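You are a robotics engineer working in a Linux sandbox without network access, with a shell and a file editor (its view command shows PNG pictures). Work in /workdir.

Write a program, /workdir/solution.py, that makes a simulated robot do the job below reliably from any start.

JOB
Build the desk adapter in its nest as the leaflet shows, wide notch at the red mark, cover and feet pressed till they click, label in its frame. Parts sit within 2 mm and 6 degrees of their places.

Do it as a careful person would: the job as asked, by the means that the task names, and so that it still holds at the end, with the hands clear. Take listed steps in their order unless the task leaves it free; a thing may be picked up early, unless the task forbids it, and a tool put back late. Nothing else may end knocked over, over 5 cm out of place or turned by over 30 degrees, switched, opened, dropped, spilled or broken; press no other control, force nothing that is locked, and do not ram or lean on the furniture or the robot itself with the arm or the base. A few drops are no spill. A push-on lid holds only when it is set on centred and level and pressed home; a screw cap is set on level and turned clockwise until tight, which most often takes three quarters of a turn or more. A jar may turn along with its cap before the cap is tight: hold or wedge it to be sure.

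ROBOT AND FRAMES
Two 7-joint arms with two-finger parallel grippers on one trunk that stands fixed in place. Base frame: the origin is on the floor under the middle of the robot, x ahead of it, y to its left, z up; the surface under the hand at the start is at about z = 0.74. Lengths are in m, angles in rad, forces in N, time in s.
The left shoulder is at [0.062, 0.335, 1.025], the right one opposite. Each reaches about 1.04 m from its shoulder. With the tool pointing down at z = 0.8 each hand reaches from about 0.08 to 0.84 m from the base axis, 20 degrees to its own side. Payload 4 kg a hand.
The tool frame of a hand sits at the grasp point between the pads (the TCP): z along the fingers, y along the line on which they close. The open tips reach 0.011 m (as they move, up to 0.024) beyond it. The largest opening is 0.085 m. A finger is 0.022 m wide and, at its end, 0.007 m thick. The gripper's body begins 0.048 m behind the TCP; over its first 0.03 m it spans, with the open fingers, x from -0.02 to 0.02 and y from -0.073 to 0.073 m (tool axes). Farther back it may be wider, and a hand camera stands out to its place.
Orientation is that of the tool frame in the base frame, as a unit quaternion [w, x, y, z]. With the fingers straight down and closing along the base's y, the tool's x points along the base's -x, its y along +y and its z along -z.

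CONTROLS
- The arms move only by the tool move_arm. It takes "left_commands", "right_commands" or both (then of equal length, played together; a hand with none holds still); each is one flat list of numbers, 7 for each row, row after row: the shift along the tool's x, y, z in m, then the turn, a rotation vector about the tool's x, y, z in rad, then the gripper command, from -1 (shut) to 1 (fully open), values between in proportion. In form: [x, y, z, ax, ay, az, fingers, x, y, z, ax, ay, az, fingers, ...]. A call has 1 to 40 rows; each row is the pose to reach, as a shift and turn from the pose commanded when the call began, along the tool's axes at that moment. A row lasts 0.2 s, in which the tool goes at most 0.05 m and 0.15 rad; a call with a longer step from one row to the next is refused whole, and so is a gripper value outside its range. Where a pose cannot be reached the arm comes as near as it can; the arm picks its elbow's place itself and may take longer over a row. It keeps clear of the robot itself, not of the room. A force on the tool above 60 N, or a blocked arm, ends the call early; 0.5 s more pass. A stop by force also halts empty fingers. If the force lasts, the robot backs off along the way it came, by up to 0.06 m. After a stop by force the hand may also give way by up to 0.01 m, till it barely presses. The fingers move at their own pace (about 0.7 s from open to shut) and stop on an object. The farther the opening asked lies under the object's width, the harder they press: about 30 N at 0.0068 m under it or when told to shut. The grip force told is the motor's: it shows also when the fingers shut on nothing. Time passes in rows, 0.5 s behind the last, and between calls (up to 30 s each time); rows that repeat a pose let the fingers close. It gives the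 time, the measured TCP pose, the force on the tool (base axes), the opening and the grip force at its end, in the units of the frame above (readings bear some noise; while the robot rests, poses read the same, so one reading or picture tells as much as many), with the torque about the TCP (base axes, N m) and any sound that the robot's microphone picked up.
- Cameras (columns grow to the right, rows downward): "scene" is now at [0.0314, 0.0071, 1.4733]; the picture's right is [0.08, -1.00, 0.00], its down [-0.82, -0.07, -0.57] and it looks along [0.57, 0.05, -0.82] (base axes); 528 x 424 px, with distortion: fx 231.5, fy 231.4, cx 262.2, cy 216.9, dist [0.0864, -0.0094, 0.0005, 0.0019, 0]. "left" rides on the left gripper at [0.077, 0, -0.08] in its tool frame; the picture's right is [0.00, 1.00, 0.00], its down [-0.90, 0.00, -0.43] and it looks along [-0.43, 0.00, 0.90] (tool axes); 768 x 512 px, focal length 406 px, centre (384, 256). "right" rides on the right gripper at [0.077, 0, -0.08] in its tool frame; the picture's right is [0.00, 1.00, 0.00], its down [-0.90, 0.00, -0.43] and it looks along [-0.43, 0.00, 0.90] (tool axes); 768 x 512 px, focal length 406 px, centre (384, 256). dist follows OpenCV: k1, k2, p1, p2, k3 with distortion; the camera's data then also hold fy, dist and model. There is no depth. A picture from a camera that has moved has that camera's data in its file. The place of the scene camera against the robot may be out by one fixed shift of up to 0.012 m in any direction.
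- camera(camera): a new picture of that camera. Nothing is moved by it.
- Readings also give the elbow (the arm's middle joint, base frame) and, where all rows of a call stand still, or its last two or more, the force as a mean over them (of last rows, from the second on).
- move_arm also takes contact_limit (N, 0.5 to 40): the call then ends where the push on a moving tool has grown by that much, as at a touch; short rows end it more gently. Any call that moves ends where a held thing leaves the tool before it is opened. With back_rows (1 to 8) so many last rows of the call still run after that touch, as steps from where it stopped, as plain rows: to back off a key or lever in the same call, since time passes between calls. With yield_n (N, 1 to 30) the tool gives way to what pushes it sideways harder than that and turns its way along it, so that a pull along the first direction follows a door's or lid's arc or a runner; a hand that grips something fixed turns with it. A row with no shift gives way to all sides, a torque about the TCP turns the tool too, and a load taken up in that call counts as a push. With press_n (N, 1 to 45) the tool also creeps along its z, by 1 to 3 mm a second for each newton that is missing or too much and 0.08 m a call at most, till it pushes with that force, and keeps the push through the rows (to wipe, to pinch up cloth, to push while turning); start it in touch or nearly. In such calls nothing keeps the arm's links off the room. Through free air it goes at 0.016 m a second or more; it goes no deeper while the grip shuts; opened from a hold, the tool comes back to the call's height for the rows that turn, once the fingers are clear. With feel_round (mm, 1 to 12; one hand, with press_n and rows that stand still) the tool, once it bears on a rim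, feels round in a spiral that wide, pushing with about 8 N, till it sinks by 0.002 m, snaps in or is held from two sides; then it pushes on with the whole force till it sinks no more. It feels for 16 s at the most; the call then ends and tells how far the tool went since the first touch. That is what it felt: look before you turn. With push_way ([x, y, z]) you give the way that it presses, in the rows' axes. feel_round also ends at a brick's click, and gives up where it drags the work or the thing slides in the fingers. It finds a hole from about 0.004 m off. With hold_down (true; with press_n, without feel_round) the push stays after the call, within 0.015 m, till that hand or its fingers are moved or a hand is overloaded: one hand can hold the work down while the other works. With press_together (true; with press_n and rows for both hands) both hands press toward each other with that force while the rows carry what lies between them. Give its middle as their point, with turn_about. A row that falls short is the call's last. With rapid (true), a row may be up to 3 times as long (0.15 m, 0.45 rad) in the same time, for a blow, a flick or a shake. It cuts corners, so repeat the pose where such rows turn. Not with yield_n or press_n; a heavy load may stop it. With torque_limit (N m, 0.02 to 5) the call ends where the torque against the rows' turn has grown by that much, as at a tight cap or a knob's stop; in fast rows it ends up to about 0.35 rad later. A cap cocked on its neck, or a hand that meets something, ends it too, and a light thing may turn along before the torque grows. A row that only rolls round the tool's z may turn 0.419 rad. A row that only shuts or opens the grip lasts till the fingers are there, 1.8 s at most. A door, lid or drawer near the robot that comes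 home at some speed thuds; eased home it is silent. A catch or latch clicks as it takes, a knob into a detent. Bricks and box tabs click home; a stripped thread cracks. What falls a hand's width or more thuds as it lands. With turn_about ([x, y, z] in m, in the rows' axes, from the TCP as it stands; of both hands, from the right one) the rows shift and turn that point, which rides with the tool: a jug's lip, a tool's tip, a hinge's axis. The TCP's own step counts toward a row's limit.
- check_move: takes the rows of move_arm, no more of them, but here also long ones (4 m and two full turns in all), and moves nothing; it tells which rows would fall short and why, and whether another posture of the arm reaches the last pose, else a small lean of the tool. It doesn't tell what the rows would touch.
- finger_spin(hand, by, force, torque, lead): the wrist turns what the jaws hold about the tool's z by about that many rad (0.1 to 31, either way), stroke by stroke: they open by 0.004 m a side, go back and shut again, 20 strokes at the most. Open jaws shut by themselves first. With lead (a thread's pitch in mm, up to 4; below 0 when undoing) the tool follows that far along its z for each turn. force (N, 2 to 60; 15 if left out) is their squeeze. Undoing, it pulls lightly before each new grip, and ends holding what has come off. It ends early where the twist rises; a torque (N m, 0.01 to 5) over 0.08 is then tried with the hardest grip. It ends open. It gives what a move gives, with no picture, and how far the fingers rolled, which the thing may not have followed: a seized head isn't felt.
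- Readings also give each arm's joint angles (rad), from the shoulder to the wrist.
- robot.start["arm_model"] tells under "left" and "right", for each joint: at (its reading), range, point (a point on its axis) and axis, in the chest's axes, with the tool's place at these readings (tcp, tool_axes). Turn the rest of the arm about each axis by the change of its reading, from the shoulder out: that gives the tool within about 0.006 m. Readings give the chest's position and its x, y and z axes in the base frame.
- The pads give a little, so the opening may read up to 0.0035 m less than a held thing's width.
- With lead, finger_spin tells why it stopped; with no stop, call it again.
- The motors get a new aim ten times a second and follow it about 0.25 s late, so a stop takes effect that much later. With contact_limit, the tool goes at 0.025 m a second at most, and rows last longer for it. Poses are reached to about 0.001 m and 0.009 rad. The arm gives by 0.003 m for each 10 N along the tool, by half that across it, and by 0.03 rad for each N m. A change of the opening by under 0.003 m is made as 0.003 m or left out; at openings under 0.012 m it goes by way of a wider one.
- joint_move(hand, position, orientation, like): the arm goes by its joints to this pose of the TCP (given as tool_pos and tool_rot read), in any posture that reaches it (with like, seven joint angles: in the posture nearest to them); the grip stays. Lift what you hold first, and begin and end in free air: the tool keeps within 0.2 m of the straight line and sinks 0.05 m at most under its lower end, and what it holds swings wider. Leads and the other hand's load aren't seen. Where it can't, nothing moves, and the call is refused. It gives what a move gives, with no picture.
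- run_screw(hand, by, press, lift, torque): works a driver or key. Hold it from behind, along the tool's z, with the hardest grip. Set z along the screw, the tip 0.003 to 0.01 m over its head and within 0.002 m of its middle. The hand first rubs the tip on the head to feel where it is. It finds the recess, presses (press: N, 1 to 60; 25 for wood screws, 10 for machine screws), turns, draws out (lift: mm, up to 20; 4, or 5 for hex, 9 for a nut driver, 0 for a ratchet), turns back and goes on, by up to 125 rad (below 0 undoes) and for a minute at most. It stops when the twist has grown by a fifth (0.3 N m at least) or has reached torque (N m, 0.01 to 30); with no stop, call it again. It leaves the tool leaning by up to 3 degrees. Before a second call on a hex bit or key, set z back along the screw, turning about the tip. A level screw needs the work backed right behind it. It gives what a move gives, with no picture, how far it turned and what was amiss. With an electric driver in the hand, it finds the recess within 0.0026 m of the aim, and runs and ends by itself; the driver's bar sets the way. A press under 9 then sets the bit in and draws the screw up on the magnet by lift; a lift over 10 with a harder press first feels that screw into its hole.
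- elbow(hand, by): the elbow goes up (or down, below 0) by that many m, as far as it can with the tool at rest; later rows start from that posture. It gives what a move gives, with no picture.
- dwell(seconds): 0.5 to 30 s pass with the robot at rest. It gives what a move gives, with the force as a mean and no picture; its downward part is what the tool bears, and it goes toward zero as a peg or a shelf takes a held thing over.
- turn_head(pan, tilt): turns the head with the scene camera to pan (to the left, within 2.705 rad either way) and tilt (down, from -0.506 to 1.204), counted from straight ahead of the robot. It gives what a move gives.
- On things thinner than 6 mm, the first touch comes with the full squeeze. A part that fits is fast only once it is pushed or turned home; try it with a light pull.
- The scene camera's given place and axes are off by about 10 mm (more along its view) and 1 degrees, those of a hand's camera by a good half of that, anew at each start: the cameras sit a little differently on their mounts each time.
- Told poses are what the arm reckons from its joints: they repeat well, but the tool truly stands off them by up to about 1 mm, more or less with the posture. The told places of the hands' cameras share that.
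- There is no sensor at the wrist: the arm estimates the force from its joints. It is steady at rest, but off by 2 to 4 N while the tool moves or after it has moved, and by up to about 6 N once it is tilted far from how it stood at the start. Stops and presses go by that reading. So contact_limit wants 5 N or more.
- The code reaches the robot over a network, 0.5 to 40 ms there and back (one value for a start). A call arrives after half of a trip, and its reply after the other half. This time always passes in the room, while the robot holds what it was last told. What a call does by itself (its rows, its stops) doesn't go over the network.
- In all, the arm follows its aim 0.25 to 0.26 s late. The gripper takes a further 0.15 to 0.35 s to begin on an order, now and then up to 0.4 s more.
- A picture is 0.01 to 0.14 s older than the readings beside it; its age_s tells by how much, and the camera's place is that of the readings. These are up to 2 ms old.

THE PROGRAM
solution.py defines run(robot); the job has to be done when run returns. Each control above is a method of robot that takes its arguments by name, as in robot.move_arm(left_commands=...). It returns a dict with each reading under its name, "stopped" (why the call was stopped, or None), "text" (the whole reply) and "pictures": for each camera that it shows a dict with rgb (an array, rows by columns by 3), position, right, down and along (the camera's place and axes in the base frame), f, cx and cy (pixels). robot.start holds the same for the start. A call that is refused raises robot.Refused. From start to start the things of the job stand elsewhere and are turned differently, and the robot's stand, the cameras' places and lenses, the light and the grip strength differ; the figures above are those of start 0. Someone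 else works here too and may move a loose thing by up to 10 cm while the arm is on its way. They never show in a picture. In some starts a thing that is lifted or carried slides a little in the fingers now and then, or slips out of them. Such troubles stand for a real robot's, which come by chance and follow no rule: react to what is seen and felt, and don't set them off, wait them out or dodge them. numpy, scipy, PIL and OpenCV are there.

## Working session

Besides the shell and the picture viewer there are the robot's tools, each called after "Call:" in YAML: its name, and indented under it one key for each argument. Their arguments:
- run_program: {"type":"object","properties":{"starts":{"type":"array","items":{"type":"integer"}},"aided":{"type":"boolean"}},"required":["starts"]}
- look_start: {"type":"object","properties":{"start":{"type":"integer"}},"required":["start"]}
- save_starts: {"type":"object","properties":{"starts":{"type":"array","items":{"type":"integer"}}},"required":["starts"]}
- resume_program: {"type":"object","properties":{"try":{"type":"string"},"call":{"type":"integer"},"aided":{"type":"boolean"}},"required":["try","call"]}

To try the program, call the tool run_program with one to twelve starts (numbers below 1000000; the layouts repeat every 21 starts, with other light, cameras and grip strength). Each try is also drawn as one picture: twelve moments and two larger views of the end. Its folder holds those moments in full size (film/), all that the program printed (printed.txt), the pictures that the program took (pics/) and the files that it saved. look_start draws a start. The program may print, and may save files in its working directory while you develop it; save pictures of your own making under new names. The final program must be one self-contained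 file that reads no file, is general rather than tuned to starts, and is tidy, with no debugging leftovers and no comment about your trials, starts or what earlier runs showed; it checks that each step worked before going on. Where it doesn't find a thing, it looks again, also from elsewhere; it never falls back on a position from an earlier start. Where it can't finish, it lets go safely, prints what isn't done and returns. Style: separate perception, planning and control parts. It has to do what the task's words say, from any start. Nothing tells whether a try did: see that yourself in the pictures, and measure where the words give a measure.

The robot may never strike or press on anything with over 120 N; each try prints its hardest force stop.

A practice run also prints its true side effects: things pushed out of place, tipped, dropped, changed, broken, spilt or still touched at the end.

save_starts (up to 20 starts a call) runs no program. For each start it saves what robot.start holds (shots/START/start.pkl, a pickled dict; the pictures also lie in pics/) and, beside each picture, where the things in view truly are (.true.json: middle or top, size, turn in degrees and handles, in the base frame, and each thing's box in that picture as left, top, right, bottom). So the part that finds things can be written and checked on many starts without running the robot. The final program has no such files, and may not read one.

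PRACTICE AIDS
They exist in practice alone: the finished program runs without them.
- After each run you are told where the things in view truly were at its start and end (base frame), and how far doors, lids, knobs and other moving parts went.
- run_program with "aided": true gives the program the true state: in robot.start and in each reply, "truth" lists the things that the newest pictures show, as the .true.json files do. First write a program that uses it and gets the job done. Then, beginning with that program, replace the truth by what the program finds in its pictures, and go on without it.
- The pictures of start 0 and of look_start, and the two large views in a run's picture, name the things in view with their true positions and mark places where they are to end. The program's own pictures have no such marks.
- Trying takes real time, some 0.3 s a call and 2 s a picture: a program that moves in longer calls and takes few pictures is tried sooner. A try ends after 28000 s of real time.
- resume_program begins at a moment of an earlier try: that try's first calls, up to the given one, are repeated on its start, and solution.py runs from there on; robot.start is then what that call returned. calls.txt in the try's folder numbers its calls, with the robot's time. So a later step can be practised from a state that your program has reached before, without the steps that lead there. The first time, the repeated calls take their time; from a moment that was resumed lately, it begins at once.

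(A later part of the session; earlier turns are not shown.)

```bash
cd /workdir/dev; cat src/00_geometry.py src/10_shape.py src/11_models.py
```

```text
"""Builds the desk adapter in its nest.

Geometry and Models hold the arithmetic and the shapes of the things. Perception finds the things
in the pictures of the hand cameras, Planning chooses hands, grips and ways, Control moves the arms,
and Job goes through the leaflet, checking each step before the next.

Poses are 4x4 matrices in the base frame. Each part's own origin is the middle of its underside,
and its own y points to the red mark once it is in its place.
"""
import itertools
from dataclasses import dataclass
from functools import cached_property, lru_cache

import cv2
import numpy as np
from scipy.spatial.transform import Rotation

# ======================================================================================== Geometry

MM = 1e-3
DEG = np.pi / 180
EX, EY, EZ = np.eye(3)
QUADRANTS = ((1, 1), (-1, 1), (-1, -1), (1, -1))
norm, inv = np.linalg.norm, np.linalg.inv


def turn(vector):
    """Rotation matrix of a rotation vector."""
    return cv2.Rodrigues(np.asarray(vector, float))[0]


def turn_of(R):
    return Rotation.from_matrix(R).as_rotvec()


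def swing(a, b):
    """The shortest turn from the direction a to the direction b, as a rotation vector."""
    axis = np.cross(a, b)
    return unit(axis) * np.arctan2(norm(axis), a @ b)


def frame(p=(0, 0, 0), R=None):
    T = np.eye(4)
    T[:3, 3] = p
    if R is not None:
        T[:3, :3] = R
    return T


def flat(x, y, z, yaw=0.0):
    return frame((x, y, z), turn(EZ * yaw))


def carry(T, points):
    return np.asarray(points) @ T[:3, :3].T + T[:3, 3]


def raised(T, height):
    return frame(EZ * height) @ T


def backed(T, distance):
    """The tool pose drawn back along the fingers."""
    return T @ frame(-EZ * distance)


def step_between(A, B):
    """Shift and rotation vector that lead from A to B, in the axes of A."""
    D = inv(A) @ B
    return np.r_[D[:3, 3], turn_of(D[:3, :3])]


def gap_between(A, B):
    step = step_between(A, B)
    return norm(step[:3]), norm(step[3:])


def blend(A, B, share):
    step = step_between(A, B) * share
    return A @ frame(step[:3], turn(step[3:]))


def unit(v):
    return v / (norm(v, axis=-1, keepdims=True) + 1e-12)


def wrap(angle, period=2 * np.pi):
    return (angle + period / 2) % period - period / 2


def yaw_of(T):
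    return np.arctan2(T[1, 0] - T[0, 1], T[0, 0] + T[1, 1])


def tilt_of(T):
    return np.arccos(np.clip(T[2, 2], -1, 1))


def grid(*axes):
    """All combinations of values from -half to half, for each (half, step)."""
    ranges = [np.arange(-round(half / step), round(half / step) + 1) * step for half, step in axes]
    return np.stack(np.meshgrid(*ranges, indexing='ij'), -1).reshape(-1, len(axes))


def hand_axes(heading, lean=0.0):
    """Fingers down, the camera on the side of `heading`, the fingers leant toward that side."""
    return turn(EZ * heading) @ np.diag([1.0, -1.0, -1.0]) @ turn(EY * lean)
# ========================================================================================== Models


class Shape:
    """Sampled edges of a thing, boxes that fill it and spots of its colours. Built in mm, kept in m."""

    def __init__(self, spacing=1.5):
        self.spacing = spacing
        self.rows, self.blocks, self.dabs = [], [], []

    def count(self, length):
        return max(1, int(round(length / self.spacing)))

    def line(self, a, b, radius=0.0, out=EZ, span=0.0, tag=0):
        """An edge; with a radius, the outline of a round bar, seen within `span` degrees of `out`."""
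        a, b = np.array(a, float), np.array(b, float)
        n = self.count(norm(b - a))
        limit = np.cos(np.radians(span)) if radius else -2.0
        for s in (np.arange(n) + 0.5) / n:
            self.rows.append([*(a + s * (b - a)), *unit(b - a), radius, *unit(np.array(out, float)), limit, tag])

    def path(self, points, closed=False, **kw):
        points = list(points)
        for a, b in zip(points, points[1:] + points[:closed]):
            self.line(a, b, **kw)

    def outline(self, hx, hy, z, cut=0.0, y=0.0, **kw):
        """A level rectangle without its corners."""
        for s in (-1, 1):
            self.line((s * hx, y - hy + cut, z), (s * hx, y + hy - cut, z), **kw)
            self.line((cut - hx, y + s * hy, z), (hx - cut, y + s * hy, z), **kw)

    def ring(self, centre, radius, axis=2, tag=0):
        u, v = np.eye(3)[(axis + 1) % 3], np.eye(3)[(axis + 2) % 3]
        n = max(12, self.count(2 * np.pi * radius))
        for a in np.arange(n) * 2 * np.pi / n:
            point = np.array(centre) + radius * (u * np.cos(a) + v * np.sin(a))
            self.rows.append([*point, *(v * np.cos(a) - u * np.sin(a)), 0, *EZ, -2, tag])

    def rod(self, a, b, radius, **kw):
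        """The two outlines of a cylinder, and its filling."""
        a, b = np.array(a, float), np.array(b, float)
        for sign in (1, -1):
            self.line(a, b, radius=sign * radius, span=180, **kw)
        axis = int(np.argmax(abs(b - a)))
        for wide in (0.38, 0.7, 0.92):
            half = np.roll([0, wide, np.sqrt(1 - wide ** 2)], axis) * radius
            self.block(a - half, b + half)

    def block(self, a, b):
        self.blocks.append([np.minimum(a, b), np.maximum(a, b)])

    def box(self, hx, hy, z0, z1, y=0.0, cut=0.5):
        self.block((-hx, y - hy, z0), (hx, y + hy, z1))
        self.outline(hx, hy, z1, cut, y)
        self.outline(hx, hy, z0, cut, y)
        for sx, sy in QUADRANTS:
            self.line((sx * hx, y + sy * hy, z0 + cut), (sx * hx, y + sy * hy, z1 - cut))

    def slab(self, hx, hy, z0, z1, fillet):
        """A box with rounded upper edges."""
        self.block((-hx, -hy, z0), (hx, hy, z1 - fillet))
        self.block((fillet - hx, fillet - hy, z0), (hx - fillet, hy - fillet, z1))
        self.outline(hx, hy, z0 + 0.3, 4)
        for k in (-1, 1):
            x, y, z = k * (hx - fillet), k * (hy - fillet), z1 - fillet
            self.line((x, 4 - hy, z), (x, hy - 4, z), fillet, (k, 0, 1), 45)
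            self.line((4 - hx, y, z), (hx - 4, y, z), fillet, (0, k, 1), 45)

    def paint(self, tint, a, b, count=3, normal=(0, 0, 0)):
        """Spots of this tint on the face from corner a to b; with a normal, they count only while it points up."""
        shares = (np.arange(count) + 0.5) / count
        for point in itertools.product(*([p] if p == q else p + (q - p) * shares for p, q in zip(a, b))):
            self.dabs.append((point, normal, tint))

    def paint_box(self, tint, hx, hy, height):
        for k, z in ((-1, 0), (1, height)):
            self.paint(tint, (k * hx, -hy, 0), (k * hx, hy, height), 4, k * EX)
            self.paint(tint, (-hx, k * hy, 0), (hx, k * hy, height), 4, k * EY)
            self.paint(tint, (-hx, -hy, z), (hx, hy, z), 4, k * EZ)

    def done(self):
        spots, self.normals, self.tints = (np.array([dab[k] for dab in self.dabs]) for k in range(3))
        self.spots = spots * MM
        rows = np.array(self.rows)
        self.point, self.tangent, self.radius = rows[:, :3] * MM, rows[:, 3:6], rows[:, 6] * MM
        self.out, self.limit, self.tag = rows[:, 7:10], rows[:, 10], rows[:, 11].astype(int)
        self.boxes = np.array(self.blocks, float).reshape(-1, 2, 3) * MM
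        self.bounds = np.array([self.boxes[:, 0].min(0), self.boxes[:, 1].max(0)])
        self.corners = np.array(list(itertools.product(*self.bounds.T)))
        return self

    def hides(self, points, eye, grow=-0.12 * MM):
        """Which points are hidden from the eye, both in the shape's own frame."""
        near, far = 0.0, 1.0
        for k in range(3):
            way = eye[k] - points[:, k, None]
            way = 1.0 / np.where(abs(way) < 1e-9, 1e-9, way)
            a, b = ((self.boxes[:, end, k] + margin - points[:, k, None]) * way for end, margin in enumerate((-grow, grow)))
            near, far = np.maximum(near, np.minimum(a, b)), np.minimum(far, np.maximum(a, b))
        return (far > near).any(1)

    def shown_spots(self, T, eye):
        """Which colour spots count for this eye while the shape stands at T."""
        lit = (self.normals @ T[2, :3] > 0.5) | ~self.normals.any(1)
        return lit & ~self.hides(self.spots, carry(inv(T), eye), -0.2 * MM)

    def seen_from(self, eye):
        """The edge points for this eye, and which of them the shape itself leaves in sight."""
        side = unit(np.cross(self.tangent, eye - self.point))
        facing = (side * self.out).sum(1)
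        side *= np.where(self.limit > -1, np.sign(facing), 1.0)[:, None]
        points = self.point + side * self.radius[:, None]
        return points, (abs(facing) >= self.limit) & ~self.hides(points, eye)
END = 1  # tags the edges that tell one end of a thing from the other
WIDEST = 0.085
MOUNT = frame((0.077, 0, -0.0797), turn(-EY * 0.4449) @ turn(EZ * np.pi / 2))


def tip_beyond(width):
    """How far the finger tips reach beyond the TCP at this opening."""
    return 0.0241 - 0.055 + np.sqrt(0.055 ** 2 - (width / 2 - 0.0062) ** 2)


@lru_cache(64)
def finger_shape(width):
    s = Shape(0.8)
    end, half, corner = tip_beyond(width) / MM + 1.0, 10.93, 5.12
    root, bend = end - 37.5, end - corner
    for side in (-1, 1):
        inner, seam, outer = (side * (width / MM / 2 + depth) for depth in (0.12, 1.66, 6.76))
        s.block((-half, inner + side * 0.2, root), (half, outer - side * 0.2, bend))
        s.block((corner - half, inner + side * 0.2, root), (half - corner, outer - side * 0.2, end))
        s.block((-7, outer, root), (7, outer + side * 6, end - 14))
        s.block((-half, inner + side * 2, root - 30), (half - 1, outer + side * 25, root - 1))
        for x, y in ((half, outer), (half, seam), (-half, inner)):
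            s.line((x, y, root + 1), (x, y, bend))
        s.line((corner - half, inner, end), (half - corner, inner, end))
        s.line((half, seam + side * 0.5, root), (half, outer - side * 0.5, root))
        s.line((half - 1, inner, root), (1 - half, inner, root))
        s.line((half - corner, inner + side, bend), (half - corner, outer - side, bend), corner, (1, 0, 1), 45)
        s.path([(corner - half - corner * np.cos(a), inner, bend + corner * np.sin(a)) for a in np.arange(5) * np.pi / 8])
    return s.done()


def nest_shape():
    s = Shape(2.0)
    s.slab(58, 86, 0, 12, 2.4)
    for quadrant in QUADRANTS:
        m = np.array([*quadrant, 1])
        for x, y, z in ((31.4, 64.2, 21.9), (29.4, 62.3, 12)):
            s.path(m * [(x, 35.8, z), (40.9, 35.8, z), (40.9, 73.5, z), (13.85, 73.5, z), (13.85, y, z), (x, y, z)], True)
        s.path(m * [(29.4, 35.8, 18.9), (29.4, 62.3, 18.9), (13.85, 62.3, 18.9)])
        for x, y, z in ((31.4, 64.2, 21.9), (29.4, 62.3, 18.9)):
            s.block(m * (x, 35.8, 12), m * (40.9, 73.5, z))
            s.block(m * (13.85, y, 12), m * (40.9, 73.5, z))
        s.ring(m * (49.3, 76.7, 12.7), 4.05)
        s.ring(m * (49.3, 76.7, 14.1), 1.4)
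    s.outline(11.2, 8, 17.9, 2, 73.1, tag=END)
    s.block((-11.2, 65.1, 12), (11.2, 81.1, 17.9))
    s.paint('red', (-9, 67, 17.9), (9, 79, 17.9))
    s.paint('beige', (-11, -81, 12), (11, -65, 12), 2)
    s.paint('beige', (-58, -74, 12), (58, 74, 12), 6)
    return s.done()


def shell_shape():
    s = Shape()
    s.block((-28, -61, 0), (28, 61, 3.6))
    s.paint('dark', (-25, -38, 3.6), (25, 38, 3.6), 4)
    for k, notch, pocket in ((1, 10.76, 12.5), (-1, 6.65, 8.5)):
        s.block((k * 25.9, -57.5, 0), (k * 29, 57.5, 18))
        s.line((k * 29, -57.5, 18), (k * 29, 57.5, 18))
        s.line((k * 25.9, -58.9, 18), (k * 25.9, 58.9, 18))
        s.line((k * 25.9, -38.6, 3.6), (k * 25.9, 38.6, 3.6))
        s.line((k * 27, -57.5, 2), (k * 27, 57.5, 2), 2, (k, 0, -1), 45)
        s.line((-24.5, k * 60, 2), (24.5, k * 60, 2), 2, (0, k, -1), 45)
        s.block((-notch, k * 58.9, 0), (notch, k * 62, 9.5))
        s.path([(-notch, k * 58.9, 9.5), (notch, k * 58.9, 9.5), (notch, k * 62, 9.5), (-notch, k * 62, 9.5)], True, tag=END)
        s.block((-25.9, k * 42.6, 0), (25.9, k * 44.8, 12.3))
        s.block((-25.9, k * 38.6, 0), (25.9, k * 42.6, 7.1))
        for y, z in ((42.6, 12.3), (44.8, 12.3), (38.6, 7.1), (38.6, 3.6), (42.6, 7.1)):
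            s.line((-25.9, k * y, z), (25.9, k * y, z))
        for j in (1, -1):
            m = np.array([j, k, 1])
            s.block(m * (notch, 58.9, 0), m * (27.8, 62, 18))
            s.paint('dark', m * (15, 48, 14.1), m * (27, 60, 14.1), 2)
            s.line(m * (25.9, 58.9, 18), m * (notch, 58.9, 18))
            s.path(m * [(notch, 62, 18), (24.5, 62, 18), (27.7, 60.7, 18), (29, 57.5, 18)])
            s.path(m * [(notch, 58.9, 9.5), (notch, 58.9, 18), (notch, 62, 18), (notch, 62, 9.5)], tag=END)
            s.block(m * (pocket, 44.8, 0), m * (pocket + 2.35, 58.9, 14.1))
            for x in (pocket, pocket + 2.35):
                s.line(m * (x, 44.8, 14.1), m * (x, 58.9, 14.1), tag=END)
            s.line(m * (24.5, 57.5, 2), m * (24.5, 57.5, 17), 4.5, (j, k, 0), 45)
    return s.done()


def channel_shape():
    s = Shape()
    s.block((-25.5, -38, 0), (25.5, 38, 1))
    s.paint('amber', (-24.5, -38, 1), (24.5, 38, 1), 5)
    for k in (1, -1):
        s.block((k * 24.5, -38, 0), (k * 25.5, 38, 24))
        s.paint('amber', (k * 24.5, -38, 1), (k * 24.5, 38, 24))
        for x, z in ((25.5, 24), (24.5, 24), (25.5, 0), (24.5, 1)):
            s.line((k * x, -38, z), (k * x, 38, z))
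        s.line((-25.5, k * 38, 1), (25.5, k * 38, 1))
        for x in (-25.5, -24.5, 24.5, 25.5):
            s.line((x, k * 38, 1), (x, k * 38, 24))
    return s.done()


def board_shape():
    s = Shape(1.2)
    s.block((-23.5, -42, 0), (23.5, 42, 1.6))
    s.outline(23.5, 42, 1.6, 0.5)
    s.block((-16.7, -10.9, 1.6), (16.7, 11.2, 20.5))
    s.block((-9, -15.2, 4.6), (9, 15.6, 17.4))
    for k in (1, -1):
        s.line((k * 16.2, -8.3, 20), (k * 16.2, 8.7, 20), 1, (k, 0, 1), 45)
        for half, y, z in ((16.2, 9.5, 21), (15.2, 11.05, 20.8), (9, 15.4, 17.4)):
            s.line((-half, 0.2 + k * y, z), (half, 0.2 + k * y, z))
        for x in (-17.2, 17.2):
            s.line((x, 0.2 + k * 9.5, 3.6), (x, 0.2 + k * 9.5, 19))
    s.paint('yellow', (-17, -9, 21), (17, 9, 21), 4)
    for k in (1, -1):
        s.paint('yellow', (-8, k * 13.3, 17.4), (8, k * 13.3, 17.4), 2)
    s.paint('brown', (-16, 30, 13.5), (16, 38, 13.5))
    s.rod((-16.7, 34, 7.6), (16.55, 34, 7.6), 5.9, tag=END)
    for x in (-16.7, 16.55):
        s.ring((x, 34, 7.6), 5.9, axis=0, tag=END)
    for x in (-14.03, -3.1, 7.83):
        s.rod((x, -34.8, 1.6), (x, -34.8, 13), 4.27, tag=END)
        s.ring((x, -34.8, 13), 3.04, tag=END)
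    return s.done()


def plug_shape(tint, half, nose, facing):
    s = Shape(0.8)
    s.box(half, 6.7, 0, 24, cut=1.0)
    s.paint_box(tint, half, 6.7, 24)
    back, front = facing * 6.7, facing * 9.6
    s.paint('black', (-nose, front, 9.5), (nose, front, 21), 2)
    s.paint('black', (-nose, facing * 8.3, 21), (nose, facing * 8.3, 21), 6)
    s.block((-nose, 0, 9.5), (nose, front, 21))
    s.path([(-nose, front, 9.5), (-nose, front, 21), (nose, front, 21), (nose, front, 9.5)], True, tag=END)
    s.line((-nose, back, 21), (nose, back, 21), tag=END)
    for x in (-nose, nose):
        s.path([(x, back, 9.5), (x, back, 21), (x, front, 21)], tag=END)
    return s.done()


def box_shape(tint, hx, hy, height):
    s = Shape(1.0)
    s.box(hx, hy, 0, height)
    s.paint_box(tint, hx, hy, height)
    return s.done()


def foot_shape():
    s = Shape(0.6)
    s.rod((0, 0, 4), (0, 0, 11), 6.5)
    s.rod((0, 0, 0), (0, 0, 4), 1.8, tag=END)
    s.block((-3.9, -3.9, 4), (3.9, 3.9, 12))
    s.ring((0, 0, 0), 1.8, tag=END)
    s.ring((0, 0, 4.1), 6.45)
    s.ring((0, 0, 11.4), 6.25)
    s.paint('grey', (-5, -5, 12), (5, 5, 12), 4, EZ)
    s.paint('grey', (-5, -5, 4), (5, 5, 4), 4, -EZ)
    for a in np.arange(12) * np.pi / 6:
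        x, y = 6.5 * np.cos(a), 6.5 * np.sin(a)
        s.paint('grey', (x, y, 4), (x, y, 11), 2, (np.cos(a), np.sin(a), 0))
    return s.done()


def label_shape():
    s = Shape(1.0)
    s.block((-17, -28, 0), (17, 28, 0.4))
    s.outline(17, 28, 0.4, 0.5)
    s.paint('white', (-17, -28, 0.4), (17, 28, 0.4), 5)
    return s.done()


def feeder_shape():
    s = Shape(2.5)
    s.slab(60, 55, 0, 75, 3)
    s.block((-50, -63, 73), (50, -55, 75))
    s.block((-18, -88, 74.6), (18, -55, 75))
    s.line((-50, -63, 75), (50, -63, 75), tag=END)
    s.paint('slate', (-60, -20, 75), (60, 55, 75), 5)
    for k in (1, -1):
        s.paint('slate', (k * 22, -55, 75), (k * 60, -20, 75), 2)
    s.paint('white', (-15, -53, 75.4), (15, -33, 75.4), 2)
    return s.done()


def cover_shape():
    s = Shape()
    s.block((-27, -60, 4.5), (27, 60, 20))
    s.block((-29, -58, 0), (29, 58, 18))
    s.block((-25, -62, 4.5), (25, 62, 18))
    for k, notch in ((1, 10.76), (-1, 6.9)):
        s.line((k * 27, -58, 18), (k * 27, 58, 18), 2, (k, 0, 1), 45)
        s.line((-25, k * 60, 18), (25, k * 60, 18), 2, (0, k, 1), 45)
        s.line((k * 29, -58, 0.1), (k * 29, 58, 0.1))
        s.line((-notch, k * 62, 4.3), (notch, k * 62, 4.3), tag=END)
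        for j in (1, -1):
            m = np.array([j, k, 1])
            s.block(m * (notch, 59, 0), m * (27.8, 62, 5.5))
            s.path(m * [(notch, 62, 4.3), (notch, 62, 0.1), (25, 62, 0.1)], tag=END)
            s.line(m * (25, 58, 1), m * (25, 58, 18), 4, (j, k, 0), 45)
            s.ring(m * (19.14, 49.33, 20), 5.9)
            s.ring(m * (19.14, 49.33, 20), 2.4)
    s.paint('dark', (-29, -62, 20), (29, 62, 20), 6)
    s.outline(18, 29.3, 20, 0.5)
    s.outline(19, 30.3, 20, 0.5)
    return s.done()
```

```bash
cd /workdir/dev; cat src/12_kinds.py src/13_room.py src/20_vision.py
```

```text
@dataclass(eq=False)
class Kind:
    """A kind of thing: how it looks, how it may lie and how it is held. Lengths are in m."""
    name: str
    shape: Shape
    tint: str
    face: tuple  # half sizes and height of the face that shows the tint from above
    widths: tuple = ()  # across the jaws when they close along its x and along its y; 0 where they can't
    hold: tuple = ()  # height at which it is held, and the lowest that the fingers may go when it is set in
    alike: int = 1  # in how many turns about its own z it is the same; 0 if it is round
    count: int = 1
    stand: float = 0.0  # height over the bench at which it is offered
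    tumbles: tuple = ()  # other ways in which it can lie, as turns about its own x and y in degrees


def mm(*values):
    return tuple(value * MM for value in values)


ON_ANY_SIDE = ((90, 0), (-90, 0), (0, 90), (0, -90), (180, 0))
NEST = Kind('nest', nest_shape(), 'beige', mm(58, 86, 12))
FEEDER = Kind('label feeder', feeder_shape(), 'slate', mm(60, 55, 75))
SHELL = Kind('lower shell', shell_shape(), 'dark', mm(29, 62, 12), mm(58, 0), mm(11, 3))
CHANNEL = Kind('shield channel', channel_shape(), 'amber', mm(24, 38, 4), mm(51, 0), mm(21, 16), alike=2)
BOARD = Kind('circuit board', board_shape(), 'yellow', mm(17, 15, 21), mm(0, 30.8), mm(13, 7))
BLOCK = Kind('output block', plug_shape('orange', 8, 5.6, -1), 'orange', mm(8, 6.7, 24), mm(16, 16.3), mm(20, 15.8),
             tumbles=ON_ANY_SIDE)
INLET = Kind('inlet', plug_shape('grey', 12, 9.3, 1), 'grey', mm(12, 6.7, 24), mm(24, 16.3), mm(20, 15.8),
             tumbles=ON_ANY_SIDE)
PAD = Kind('thermal pad', box_shape('blue', 12, 12, 3), 'blue', mm(12, 12, 3), mm(0, 24), mm(1.5, -2), alike=4, stand=0.018)
CAN = Kind('shield can', box_shape('copper', 19.5, 17.5, 24), 'copper', mm(19.5, 17.5, 24), mm(39, 35), mm(17, 10), alike=2,
           tumbles=((90, 0), (0, 90)))
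COVER = Kind('cover', cover_shape(), 'dark', mm(29, 62, 20), mm(58, 0), mm(12, 4))
FOOT = Kind('rubber foot', foot_shape(), 'grey', mm(6, 6, 12), mm(13, 0), mm(8, 5.3), alike=0, count=4,
            tumbles=((180, 0), (90, 0), (41.6, 0)))
LABEL = Kind('label', label_shape(), 'white', mm(17, 28, 0.4), alike=2, stand=0.0752)


@dataclass(eq=False)
class Step:
    """One step of the leaflet: a part, the thing that takes it, and its place on that thing."""
    kind: Kind
    base: Kind
    place: tuple
    entry: float  # height over its place from which it may touch something
    jaws: int = 0  # its own axis along which the jaws must close to find room
    snap: float = 0.0  # height over its place at which it rests until it is pressed
    press: float = 0.0  # force that makes it click


STEPS = [Step(SHELL, NEST, mm(0, 0, 12), 10 * MM),
         Step(CHANNEL, SHELL, mm(0, 0, 3.6), 14.5 * MM),
         Step(BOARD, SHELL, mm(0, 0, 7.1), 20.5 * MM, jaws=1),
         Step(BLOCK, SHELL, mm(0, -51.85, 3.6), 14.5 * MM),
         Step(INLET, SHELL, mm(0, 51.85, 3.6), 14.5 * MM),
         Step(PAD, BOARD, mm(0, 0, 21), 2 * MM, jaws=1),
         Step(CAN, BOARD, mm(0, 0, 1.6), 22.5 * MM, jaws=1),
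         Step(COVER, SHELL, mm(0, 0, 18), 15 * MM, snap=3 * MM, press=35),
         *(Step(FOOT, COVER, mm(19.14 * sx, 49.33 * sy, 16), 4 * MM, snap=1.5 * MM, press=25) for sx, sy in QUADRANTS)]

# Ranges of lightness, redness and blueness, as logarithms against the green mat's, with grey at zero.
TINTS = {
    'mat': ((-1.2, 0.5), (-0.55, -0.17), (-0.3, -0.03)),
    'black': ((-3.0, -0.6), (-0.3, 0.2), (-0.2, 0.2)),
    'dark': ((-3.0, -0.15), (-0.15, 0.08), (-0.03, 0.22)),
    'slate': ((-0.8, 0.1), (-0.1, 0.02), (0.02, 0.14)),
    'grey': ((-0.25, 0.65), (-0.07, 0.05), (-0.04, 0.08)),
    'white': ((0.2, 1.2), (-0.12, 0.1), (-0.12, 0.08)),
    'beige': ((0.05, 0.9), (-0.03, 0.12), (-0.2, -0.06)),
    'red': ((-1.2, 0.7), (0.17, 1.6), (-0.2, 0.2)),
    'brown': ((-1.5, 0.2), (0.1, 0.8), (-0.5, 0.0)),
    'pink': ((-0.5, 0.4), (0.22, 0.38), (0.0, 0.14)),
    'blue': ((-0.2, 0.7), (-0.6, -0.25), (0.1, 0.4)),
    'yellow': ((0.15, 1.0), (-0.08, 0.12), (-1.6, -0.45)),
    'amber': ((-0.7, 0.5), (0.2, 0.45), (-1.7, -0.6)),
    'orange': ((-0.8, 0.5), (0.48, 0.85), (-1.4, -0.4)),
    'copper': ((-1.1, 0.8), (0.17, 0.53), (-0.62, -0.24)),
}
def clearance(balls, solids, rough=False):
    """The least room between balls (x, y, z, radius) and solids (shape, pose), up to 30 mm."""
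    least = 30 * MM
    for shape, T in solids:
        local = (balls[:, :3] - T[:3, 3]) @ T[:3, :3]
        room = norm(local - np.clip(local, *shape.bounds), axis=1) - balls[:, 3]
        near = room < least
        if near.any() and len(shape.boxes) > 1 and not rough:
            local = local[near, None]
            room = norm(local - np.clip(local, shape.boxes[:, 0], shape.boxes[:, 1]), axis=2) - balls[near, 3:]
        least = min(least, room.min())
    return least


def balls_at(T, balls):
    return np.c_[carry(T, balls[:, :3]), balls[:, 3]]


@lru_cache(64)
def hand_balls(width):
    """Balls along the outline of the hand at this opening, in the tool frame."""
    w, end = width / MM / 2, tip_beyond(width) / MM + 1
    pad = [(11, end - 37), (11, end - 5.1), (9.5, end - 1.5), (5.8, end), (0, end)]
    chains = [([(x, w + depth, z) for x, z in pad], 0, 3) for depth in (0.2, 3.4, 6.8)]
    chains += [([(0, w + 11, end - 16), (5, w + 11, end - 16), (5, w + 11, end - 37)], 3, 5),
               ([(8, w + 11, end - 40), (8, w + 26, end - 59), (8, 57 + w / 7, -70 - w / 2)], 9, 8),
               ([(14, w + 7, end - 52), (14, 13, -84)], 9, 8)]
    balls = [(sx * x, sy * y, z, radius) for path, radius, spacing in chains for a, b in zip(path, path[1:])
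             for x, y, z in np.linspace(a, b, int(norm(np.subtract(a, b)) / spacing) + 2) for sx, sy in QUADRANTS]
    balls += [(77, y, -92, 30) for y in (-12, 12)] + [(50, 0, z, 45) for z in (-150, -200)]
    balls += [(0, 0, z, 50) for z in range(-120, -340, -30)]
    return np.unique(np.round(balls, 3), axis=0) * MM


@lru_cache(16)
def shape_balls(shape):
    """Points all through the box that holds a shape."""
    axes = [np.linspace(low, high, int((high - low) / (10 * MM)) + 2) for low, high in shape.bounds.T]
    return np.array(list(itertools.product(*axes, [0.0])))
# ====================================================================================== Perception


class Picture:
    """One picture of a hand camera, with the poses of tool and camera in the base frame."""

    def __init__(self, data, tool, mount, width):
        self.rgb, self.tool, self.pose = data['rgb'], tool, tool @ mount
        self.f, self.centre = data['f'], np.array([data['cx'], data['cy']]) - 0.5
        self.size = np.array(self.rgb.shape[1::-1])
        self.smooth = cv2.GaussianBlur(self.rgb.astype(np.float32), (0, 0), 0.7)
        self.fingers = finger_shape(round(width, 4))
        self.grains, self.likenesses = {}, {}

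    @property
    def eye(self):
        return self.pose[:3, 3]

    def project(self, points):
        q = (points - self.eye) @ self.pose[:3, :3]
        return q[..., :2] / np.maximum(q[..., 2:], 1e-3) * self.f + self.centre

    def inside(self, uv, margin=4):
        return ((uv > margin) & (uv < self.size - 1 - margin)).all(-1)

    def in_sight(self, points, others=()):
        """Which points are in the picture, and hidden by none of the `others`: (shape, pose, margin)."""
        free = self.inside(self.project(points))
        for shape, T, margin in others:
            back = inv(T)
            free[free] = ~shape.hides(carry(back, points[free]), carry(back, self.eye), margin)
        return free

    @cached_property
    def colours(self):
        """Lightness, redness and blueness of each pixel, balanced on the green mat."""
        some = self.smooth[::5, ::5].reshape(-1, 3)
        green = some[(some[:, 1] > 1.2 * some[:, 0]) & (some[:, 1] > 0.98 * some[:, 2]) & (some[:, 1] > 40)]
        mat = np.median(green, 0) if len(green) > 100 else np.array([83, 126, 110])
        r, g, b = cv2.split(np.log((self.smooth + 10) / (mat + 10)).astype(np.float32))
        return g, r - g - 0.375, b - g - 0.14

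    @cached_property
    def open_view(self):
        """1 where the hand's own fingers leave the view free."""
        free = np.ones(self.rgb.shape[:2], np.float32)
        for low, high in self.fingers.boxes:
            corners = np.array(list(itertools.product(*zip(low - 0.7 * MM, high + 0.7 * MM))))
            cv2.fillConvexPoly(free, cv2.convexHull(self.project(carry(self.tool, corners)).astype(np.int32)), 0)
        return free

    def likeness(self, tint):
        """From 0 to 1, how well each pixel has this tint."""
        if tint not in self.likenesses:
            outside = [np.maximum(low - value, value - high) / fade
                       for value, (low, high), fade in zip(self.colours, TINTS[tint], (0.2, 0.07, 0.06))]
            self.likenesses[tint] = np.clip(1 - np.maximum.reduce(outside), 0, 1) * self.open_view
        return self.likenesses[tint]

    def look_up(self, image, points):
        """The image's values at a table of points in the room."""
        uv = self.project(points).astype(np.float32)
        return cv2.remap(image, uv[..., 0], uv[..., 1], cv2.INTER_LINEAR)

    def edges(self, shape, T, others=()):
        """Indices, points, pixels and image normals of the shape's edges in sight."""
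        local, free = shape.seen_from(carry(inv(T), self.eye))
        index = np.flatnonzero(free)
        if shape is not self.fingers:
            others = [(self.fingers, self.tool, 0.6 * MM), *others]
        index = index[self.in_sight(carry(T, local[index]), others)]
        points = carry(T, local[index])
        uv = self.project(points)
        along = self.project(points + shape.tangent[index] @ T[:3, :3].T * 1e-4) - uv
        clear = norm(along, axis=1) > 0.03
        return index[clear], points[clear], uv[clear], unit(along[clear])[:, ::-1] * [1, -1]

    def grain(self, blur):
        """Edge directions as doubled angles, weighted by trust and spread by `blur` pixels."""
        if blur not in self.grains:
            gx, gy = (cv2.Sobel(self.smooth, cv2.CV_32F, a, 1 - a) / 8 for a in (1, 0))
            xx, yy, xy = (gx * gx).sum(2), (gy * gy).sum(2), (gx * gy).sum(2)
            strength = np.sqrt(xx + yy)
            ridge = np.clip(strength / (cv2.dilate(strength, np.ones((3, 3), np.uint8)) + 1e-6) * 3 - 2, 0, 1)
            directions = np.dstack([xx - yy, 2 * xy]) * (trust(strength) * ridge / (xx + yy + 1e-6))[..., None]
            self.grains[blur] = cv2.GaussianBlur(directions.astype(np.float32), (0, 0), blur) * (1.5 * blur)
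        return self.grains[blur]

    def agreement(self, shape, T, shifts, blur, others=(), most=160):
        """How well the shape's edges meet the picture's, for each of these shifts from T."""
        _, points, _, normal = self.edges(shape, T, others)
        if len(points) < 8:
            return np.zeros(len(shifts))
        pick = np.linspace(0, len(points) - 1, min(most, len(points))).astype(int)
        nx, ny = normal[pick].T
        found = self.look_up(self.grain(blur), points[pick] + shifts[:, None])
        return np.minimum(found[..., 0] * (nx * nx - ny * ny) + found[..., 1] * (2 * nx * ny), 0.8).mean(1)

    def find_edges(self, uv, normal, reach):
        """The four clearest colour steps across each edge point: their offsets and strengths."""
        if not len(uv):
            return np.zeros((0, 4)), np.zeros((0, 4))
        steps = np.arange(-np.ceil(reach) - 1, np.ceil(reach) + 1.25, 0.5)
        line, along = uv[:, None] + steps[:, None] * normal[:, None], (normal[:, ::-1] * [1, -1])[:, None]
        colour = sum(cv2.remap(self.smooth, (line + k * along).astype(np.float32), None, cv2.INTER_CUBIC,
                               borderMode=cv2.BORDER_REPLICATE) for k in (-1.3, 0, 1.3)) / 3
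        contrast = norm(colour[:, 2:] - colour[:, :-2], axis=2)
        left, mid, right = contrast[:, :-2], contrast[:, 1:-1], contrast[:, 2:]
        offset = steps[2:-2] + 0.25 * (left - right) / np.minimum(left - 2 * mid + right, -1e-6)
        peaks = mid * ((mid >= left) & (mid > right))
        best = np.argsort(-peaks, axis=1)[:, :4]
        strength = np.take_along_axis(peaks, best, 1)
        return np.take_along_axis(offset, best, 1) * (strength > 0), strength

    def tint_shares(self, shape, T, others=()):
        """For each of the shape's colour spots in sight, how well the picture has its tint."""
        points = carry(T, shape.spots)
        free = shape.shown_spots(T, self.eye) & self.in_sight(points, [(self.fingers, self.tool, MM), *others])
        return np.array([self.look_up(self.likeness(tint), point[None, None])[0, 0]
                         for point, tint in zip(points[free], shape.tints[free])])

    def bare_share(self, shape, T, others=()):
        """How much of the bench just round the shape shows the mat or its yellow line."""
        corners = carry(T, shape.corners)
        margin = 2 * MM + 4 * norm(T[:3, 3] - self.eye) / self.f
        (x, y), size, angle = cv2.minAreaRect(np.float32(corners[:, :2]))
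        ring = carry(flat(x, y, corners[:, 2].min(), angle * DEG), RIM * [*np.array(size) / 2 + margin, 0])
        ring = ring[self.in_sight(ring, [(shape, T, margin / 2), (self.fingers, self.tool, MM), *others])][None]
        if ring.shape[1] < 3:
            return 0.5
        return np.maximum(*(self.look_up(self.likeness(tint), ring) for tint in ('mat', 'yellow'))).mean()


RIM = np.array([(x, y, 0) for x, y in grid((1, 1 / 3), (1, 1 / 3)) if max(abs(x), abs(y)) > 0.9])


def trust(strength):
    """Weight of an edge: none in the grain, full from a clear step on."""
    return np.clip((strength - 2.0) / 14.0, 0, 1)


def settle(A, offsets, strength, reach, stiffness, pull, finest=0.8):
    """The linear step that lays the edge points on colour steps, drawing the net ever tighter."""
    step, merit = np.zeros(A.shape[1]), trust(strength)
    for width in np.geomspace(max(reach * 0.7, finest), max(reach * 0.2, finest), 10):
        share = merit * np.exp(-0.5 * ((offsets - (A @ step)[:, None]) / width) ** 2)
        total = share.sum(1)
        aim = (share * offsets).sum(1) / (total + 1e-9)
        weight = np.minimum(total, 1) / (0.8 * width) ** 2
        H = A.T @ (A * weight[:, None]) + stiffness
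        step = np.linalg.solve(H, A.T @ (weight * aim) + pull)
    return step, H, share.max(1)


class Fit:
    """A shape's pose as the pictures show it; `match` is the share of its edges that were found.

    `slack` tells how far it may stray from `expected` in shifts and turns about the axes of `pivot`.
    """

    def __init__(self, shape, T, pictures, slack, reaches=(5, 2), others=(), pivot=None, expected=None):
        stiffness = np.diag(1.0 / np.asarray(slack, float) ** 2)
        pivot = frame(T[:3, 3]) if pivot is None else pivot
        expected = T if expected is None else expected
        self.T, self.match, self.spread = T, 0.0, np.asarray(slack, float)
        self.shares, self.tags = np.zeros(0), np.zeros(0)
        for reach in reaches:
            rows = [self.measure(shape, picture, reach, others, pivot) for picture in pictures]
            A, offsets, strength, index = (np.concatenate(part) for part in zip(*rows))
            if len(A) < 8:
                self.match = 0.0
                return
            pull = -stiffness @ step_between(pivot, self.T @ inv(expected) @ pivot)
            step, H, self.shares = settle(A, offsets, strength, reach, stiffness, pull)
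            self.T = pivot @ frame(step[:3], turn(step[3:])) @ inv(pivot) @ self.T
            self.match, self.spread, self.tags = self.shares.mean(), np.sqrt(np.diag(np.linalg.inv(H))), shape.tag[index]

    def measure(self, shape, picture, reach, others, pivot):
        index, points, uv, normal = picture.edges(shape, self.T, others)
        q = (points - picture.eye) @ picture.pose[:3, :3]
        push = np.c_[normal, -(normal * q[:, :2]).sum(1) / q[:, 2]] * (picture.f / q[:, 2:])
        push = push @ picture.pose[:3, :3].T @ pivot[:3, :3]
        return np.c_[push, np.cross(carry(inv(pivot), points), push)], *picture.find_edges(uv, normal, reach), index


def camera_mount(picture):
    """Where the camera truly sits on the tool, from where it sees the fingers; None if it can't tell."""
    shifts = grid(*[(0.021, 0.0015)] * 3) @ picture.tool[:3, :3].T
    start = frame(shifts[picture.agreement(picture.fingers, picture.tool, shifts, 3.0, most=100).argmax()])
    fit = Fit(picture.fingers, start @ picture.tool, [picture], [0.008] * 3 + [0.012] * 3, (10, 5, 3, 2))
    return inv(fit.T) @ picture.pose if fit.match > 0.6 else None
```

```bash
cd /workdir/dev; cat src/21_find.py src/22_bench.py src/23_close.py
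```

```text
BENCH = np.array([(0.22, -0.56), (0.92, 0.60)])  # the stretch that is searched
ON_BENCH = (6 * MM, 6 * MM, 0.4 * MM, 0.004, 0.004, 0.1)


@dataclass(eq=False)
class Thing:
    """A thing as last seen. `margin` is how much better this way round fitted than any other."""
    kind: Kind
    T: np.ndarray
    score: float = 1.0
    margin: float = 1.0
    built: bool = False

    @property
    def middle(self):
        return carry(self.T, self.kind.shape.bounds.mean(0))


@lru_cache(16)
def solid_points(kind):
    """The outermost points of a thing, in its own frame."""
    shape = kind.shape
    if kind.alike == 0:
        return shape.point[shape.radius == 0]
    return np.array([corner for box in shape.boxes for corner in itertools.product(*box.T)])


def resting(kind, level, tumble=(0, 0)):
    """The pose of a thing that lies this way up at this level, with its middle over the origin."""
    R = turn(EX * tumble[0] * DEG + EY * tumble[1] * DEG)
    return frame((*-(R @ [0, 0, kind.shape.bounds[1, 2] / 2])[:2], level - (solid_points(kind) @ R[2]).min()), R)


def bench_cells(cell, height):
    xs, ys = (np.arange(low, high, cell) for low, high in BENCH.T)
    return np.stack(np.broadcast_arrays(xs[:, None], ys, height), -1)


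def patches(picture, tint, half, height, most):
    """Middles of the patches of this tint that have about this size, if they lie at this height."""
    cell = min(half) / 2.5
    cells = bench_cells(cell, height)
    view = picture.look_up(picture.likeness(tint), cells)
    wide = 2 * int(2 * max(half) / cell) + 3
    score = cv2.GaussianBlur(view, (0, 0), 1.5) - 0.8 * cv2.blur(view, (wide, wide))
    peaks = np.argwhere((score >= cv2.dilate(score, np.ones((7, 7), np.uint8))) & (score > 0.15))
    return [cells[i, j] for i, j in sorted(peaks, key=lambda p: -score[tuple(p)])[:most]]


def by_colour(picture, kind, rest, half, near):
    """The pose near this point in which the thing covers its tint and no more, and how well it does."""
    shape, cell = kind.shape, min(half) / 4
    heights = carry(rest, shape.corners)[:, 2]
    rims = [RIM * [half[0] + 1.5 * cell + MM, half[1] + 1.5 * cell + MM, 0] + EZ * z for z in (heights.min(), heights.max())]
    span = max(half) - min(half) + 3 * cell
    places = (grid((span, cell), (span, cell), (0, 1)) + [*near[:2], 0])[:, None]
    like, best = picture.likeness(kind.tint), (-1.0, None)
    count = 1 if kind.alike == 0 and abs(rest[2, 2]) > 0.99 else int(np.pi * max(half) / cell)
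    for yaw in np.arange(count) * np.pi / count:
        shown = shape.shown_spots(flat(*near[:2], 0, yaw) @ rest, picture.eye) & (shape.tints == kind.tint)
        if shown.sum() < 3:
            continue
        inner = places + carry(flat(0, 0, 0, yaw) @ rest, shape.spots[shown])
        seen = np.maximum(picture.look_up(picture.open_view, inner).sum(1), 0.7 * shown.sum())
        spilt = np.minimum(*(picture.look_up(like, places + carry(flat(0, 0, 0, yaw), rim)) for rim in rims)).mean(1)
        scores = picture.look_up(like, inner).sum(1) / seen - 1.5 * spilt
        if scores.max() > best[0]:
            best = scores.max(), flat(*places[scores.argmax(), 0], yaw) @ rest
    return best


def turned(T, yaw, about):
    """T turned about the upright through a point."""
    return flat(*about, yaw) @ frame(-np.asarray(about)) @ T


def by_edges(picture, shape, T, span, swivel, slack=ON_BENCH, others=()):
    """Fits a shape that stands within `span` m and `swivel` rad of T."""
    middle = carry(T, shape.bounds.mean(0))
    pixel = norm(middle - picture.eye) / picture.f
    blur = 1.5 if span < 8 * pixel else 3.0
    step = blur * pixel
    shifts = grid((span, step), (span, step), (0, 1))
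    best = -1.0, T
    for yaw in grid((swivel, max(1.5 * step / norm(shape.bounds[1, :2]), swivel / 4, 1e-3)))[:, 0]:
        guess = turned(T, yaw, middle)
        scores = picture.agreement(shape, guess, shifts, blur, others)
        if scores.max() > best[0]:
            best = scores.max(), frame(shifts[scores.argmax()]) @ guess
    return Fit(shape, best[1], [picture], slack, (1.5 * blur + 1, 2), others)


def judge(picture, kind, T, span, swivel, others=()):
    """The thing fitted near T, scored by its edges and colours."""
    fit = by_edges(picture, kind.shape, T, span, swivel, others=others)
    shares = picture.tint_shares(kind.shape, fit.T, others)
    seen = picture.in_sight(carry(fit.T, kind.shape.corners), [(picture.fingers, picture.tool, 0), *others]).mean()
    return Thing(kind, fit.T, (fit.match + shares.mean()) / 2 * min(1, seen + 0.4) if len(shares) > 3 else 0.0)


def readings(picture, kind, T, span, others=()):
    """The thing fitted near T in each of the ways round that are easily taken for one another."""
    upright, middle = tilt_of(T) < 0.3, carry(T, EZ * kind.shape.bounds[1, 2] / 2)
    if kind.alike == 0 and abs(T[2, 2]) > 0.95:
        return [judge(picture, kind, T, span, 0, others)]
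    ways = 12 if kind.tumbles else 4 if max(kind.face[:2]) < 1.3 * min(kind.face[:2]) else 2
    return [judge(picture, kind, turned(T, 2 * np.pi * k / ways, middle), span, 0.2, others)
            for k in range(ways // kind.alike if upright else ways)]


def find(picture, kind, level, tumbles=((0, 0),), most=4, others=(), on_mat=True):
    """The things of this kind that the picture shows standing at this level, best first."""
    things = []
    for tumble in tumbles:
        rest = resting(kind, level, tumble)
        corners = carry(rest, kind.shape.corners)
        *half, height = kind.face if tumble == (0, 0) else (*corners.max(0)[:2], corners[:, 2].max() - level)
        for near in patches(picture, kind.tint, half, level + height, 3 * most):
            cover, T = by_colour(picture, kind, rest, half, near)
            if cover > 0.3 and (not on_mat or picture.bare_share(kind.shape, T, others) > 0.5):
                things += readings(picture, kind, T, min(half) / 3 + 2 * MM, others)
    return best_of(things)


def best_of(things):
    """Keeps the best reading of each thing, with its lead over the best reading that differs from it."""
    kept = []
    for thing in sorted(things, key=lambda t: -t.score):
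        rival = next((k for k in kept if norm((k.middle - thing.middle)[:2]) < 1.5 * min(k.kind.face[:2])), None)
        if rival is None:
            kept.append(thing)
        elif twist_between(thing.kind, rival.T, thing.T) > 0.5:
            rival.margin = min(rival.margin, rival.score - thing.score)
    return kept


def twist_between(kind, A, B):
    """The angle between two poses, but for turns that leave the thing the same."""
    D = inv(A) @ B
    return np.hypot(tilt_of(D), wrap(yaw_of(D), 2 * np.pi / kind.alike) if kind.alike else 0)
LEAST_SCORE = 0.55
LEAFLET_LEAN = 30 * DEG
BIG_THINGS_FIRST = ((NEST,), (FEEDER,), (SHELL, COVER), (CHANNEL, BOARD), (PAD,), (CAN,), (INLET, BLOCK, FOOT))


def seen_from_above(pictures, tints, cells):
    """For each cell, how well any picture shows one of these tints there."""
    return np.max([p.look_up(p.likeness(tint), cells) for p in pictures for tint in tints], 0)


def find_leaflet(pictures, level):
    """The leaflet as a solid: it stands where the longest white edge meets the mat."""
    cells = bench_cells(2 * MM, level + 4 * MM)
    mat, white = (seen_from_above(pictures, tints, cells) > 0.5 for tints in (['mat'], ['white', 'beige']))
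    edge = cells[2:-3][mat[:-5] & white[5:]]
    best = np.zeros((0, 3)), None
    for yaw in grid((0.4, 0.01))[:, 0] if len(edge) else ():
        local = edge @ turn(EZ * yaw)
        counts, bins = np.histogram(local[:, 0], np.arange(0, 1.2, 4 * MM))
        line = local[abs(local[:, 0] - bins[counts.argmax()] - 2 * MM) < 5 * MM]
        best = max(best, (line, yaw), key=lambda pair: len(pair[0]))
    line, yaw = best
    if len(line) < 200:
        return []
    left, right = np.percentile(line[:, 1], [2, 98])
    T = flat(0, 0, level, yaw) @ frame((line[:, 0].mean(), (left + right) / 2, 0), turn(EY * LEAFLET_LEAN))
    return [(box_shape('white', 5, (right - left) / 2 / MM + 15, 320), T)]


def find_trays(pictures, level):
    """The pink holders as solids. One that is larger than the pad's is taken to carry tall parts."""
    cells = bench_cells(2 * MM, level + 6 * MM)
    pink = np.uint8(seen_from_above(pictures, ['pink'], cells) > 0.5)
    trays = []
    for outline in cv2.findContours(pink, cv2.RETR_EXTERNAL, cv2.CHAIN_APPROX_SIMPLE)[0]:
        if cv2.contourArea(outline) > 600:
            (x, y), size, angle = cv2.minAreaRect(np.float32(cells[outline[:, 0, 1], outline[:, 0, 0], :2]))
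            shape = box_shape('pink', *(np.array(size) / 2 / MM + 2), 45 if max(size) > 0.16 else 8)
            trays.append((shape, flat(x, y, level, angle * DEG)))
    return trays


class Bench:
    """What stands where, as last seen."""

    def __init__(self):
        self.level, self.things, self.fixtures = 0.74, [], []
        self.cells = bench_cells(5 * MM, self.level)
        self.bare = np.zeros(self.cells.shape[:2])

    def loose(self, kind):
        return [thing for thing in self.things if thing.kind is kind and not thing.built]

    def the(self, kind):
        return next((thing for thing in self.things if thing.kind is kind), None)

    def missing(self, kind):
        return kind.count - sum(thing.kind is kind for thing in self.things)

    def solids(self, *but):
        return [(thing.kind.shape, thing.T) for thing in self.things if thing not in but] + self.fixtures

    def screens(self, *but):
        """The things as they may hide others."""
        return [(thing.kind.shape, thing.T, 0.5 * MM) for thing in self.things if thing not in but]

    def place_for(self, step, near=None):
        """Where the part of this step belongs; of its equal poses there, the one nearest to a given pose."""
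        place = self.the(step.base).T @ frame(step.place)
        if near is None:
            return place
        twist = yaw_of(inv(place) @ near)
        return place @ flat(0, 0, 0, twist - wrap(twist, 2 * np.pi / step.kind.alike) if step.kind.alike else twist)

    def is_free(self, thing):
        """Whether the thing stands apart from all that is known."""
        point = np.r_[thing.middle, min(thing.kind.face[:2]) / 2][None]
        return clearance(point, self.solids(), rough=True) > 0

    def check(self, thing, pictures):
        """The thing as fitted anew in the nearest picture that shows it, scored by all that do; None if none does."""
        others, points = self.screens(thing), carry(thing.T, thing.kind.shape.corners)
        showing = [p for p in pictures if p.in_sight(points, [(p.fingers, p.tool, MM), *others]).mean() > 0.7]
        showing.sort(key=lambda p: norm(p.eye - thing.middle))
        seen = [judge(p, thing.kind, thing.T, 4 * MM, 0, others) for p in showing[:3]]
        if not seen:
            return None
        score = np.mean([each.score for each in seen])
        return Thing(thing.kind, next(each.T for each in seen if each.score >= score - 0.1), score, thing.margin)

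    def forget_moved(self, pictures):
        """Drops the loose things that these pictures don't show in their places, and returns how many."""
        before = len(self.things)
        for thing in [t for t in self.things if not t.built and t.kind is not NEST]:
            seen = self.check(thing, pictures)
            if seen and seen.score < LEAST_SCORE - 0.05:
                self.things.remove(thing)
            elif seen and gap_between(seen.T, thing.T)[0] > 2 * MM:
                thing.T = seen.T
        return before - len(self.things)

    def seek(self, pictures, tumbled=False):
        """Adds the missing things that these pictures show."""
        for kinds in BIG_THINGS_FIRST:
            found = []
            for kind in filter(self.missing, kinds):
                ways = [(0, 0), *(kind.tumbles if tumbled else ())]
                for level in {kind.stand, 0.0} if tumbled else {kind.stand}:
                    found += best_of([thing for p in pictures for thing in
                                      find(p, kind, self.level + level, ways, 2 + kind.count, self.screens(), not level)
                                      if thing.score > LEAST_SCORE - 0.1 and self.is_free(thing)])
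            for thing in sorted(filter(None, (self.check(thing, pictures) for thing in found)), key=lambda t: -t.score):
                if thing.score > LEAST_SCORE and self.missing(thing.kind) and self.is_free(thing):
                    self.things.append(thing)

    def map_out(self, pictures):
        """Takes in pictures that cover the bench."""
        self.fixtures = find_leaflet(pictures, self.level) + find_trays(pictures, self.level)
        self.bare = seen_from_above(pictures, ['mat'], self.cells)
        self.forget_moved(pictures)
        self.seek(pictures)
FREELY = (2 * MM, 2 * MM, 2 * MM, 0.05, 0.05, 0.05)


def levelled(T):
    return flat(*T[:3, 3], yaw_of(T))


def sight_nest(bench, picture):
    """Fits the nest anew and carries along all that is built, so that the arm's own errors drop out."""
    nest = bench.the(NEST)
    fit = by_edges(picture, NEST.shape, levelled(nest.T), 3 * MM, 0, (MM, MM, MM, 0.002, 0.002, 0.005), bench.screens(nest))
    if fit.match < 0.5:
        return False
    change = fit.T @ inv(nest.T)
    for thing in bench.things:
        if thing.built or thing is nest:
            thing.T = change @ thing.T
    return True


def sight_held(picture, thing, others):
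    """Fits a thing between the fingers, where it can only have slid or swivelled along the pads."""
    kind, axes = thing.kind, picture.tool[:3, :3]
    pivot = frame(carry(thing.T, EZ * kind.hold[0]), axes)
    slack = (2 * MM, 0.2 * MM, 0.5 * MM, 0.004, 0.03, 0.004)
    fit = Fit(kind.shape, thing.T, [picture], slack, (6, 3, 2), others, pivot)
    if fit.match < 0.7:
        shifts = grid((0.015, 0.001), (0, 1), (0.012, 0.003)) @ axes.T
        guesses = [pivot @ frame(R=turn(EY * angle)) @ inv(pivot) @ thing.T for angle in grid((0.6, 0.06))[:, 0]]
        scores = np.array([picture.agreement(kind.shape, T, shifts, 3.0, others) for T in guesses])
        k, j = np.unravel_index(scores.argmax(), scores.shape)
        other = Fit(kind.shape, frame(shifts[j]) @ guesses[k], [picture], np.multiply(slack, (1, 1, 4, 1, 2, 1)),
                    (8, 5, 3, 2), others, pivot)
        fit = other if other.match > fit.match + 0.05 else fit
    return fit


def examine(bench, thing, picture):
    """From near by: the thing's exact place, which way up it is, and which way round."""
    kind, others = thing.kind, bench.screens(thing)
    options = readings(picture, kind, thing.T, 5 * MM, others)
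    if kind.tumbles and (kind.alike == 0 or max(option.score for option in options) < 0.75):
        for tumble in ((0, 0), *kind.tumbles):
            T = flat(*thing.middle[:2], 0, yaw_of(thing.T)) @ resting(kind, bench.level, tumble)
            options += readings(picture, kind, T, 7 * MM, others)
    return best_of(options)[0]


def notch_evidence(picture, T):
    """How much better the cover's notches fit this way round than the other way."""
    shares = []
    for pose in (T, T @ flat(0, 0, 0, np.pi)):
        index, _, uv, normal = picture.edges(COVER.shape, pose)
        ends = COVER.shape.tag[index] == END
        offsets, strength = picture.find_edges(uv[ends], normal[ends], 3)
        shares.append((trust(strength) * np.exp(-0.5 * (offsets / 1.2) ** 2)).max(1).mean() if ends.sum() > 10 else 0.0)
    return shares[0] - shares[1]
```

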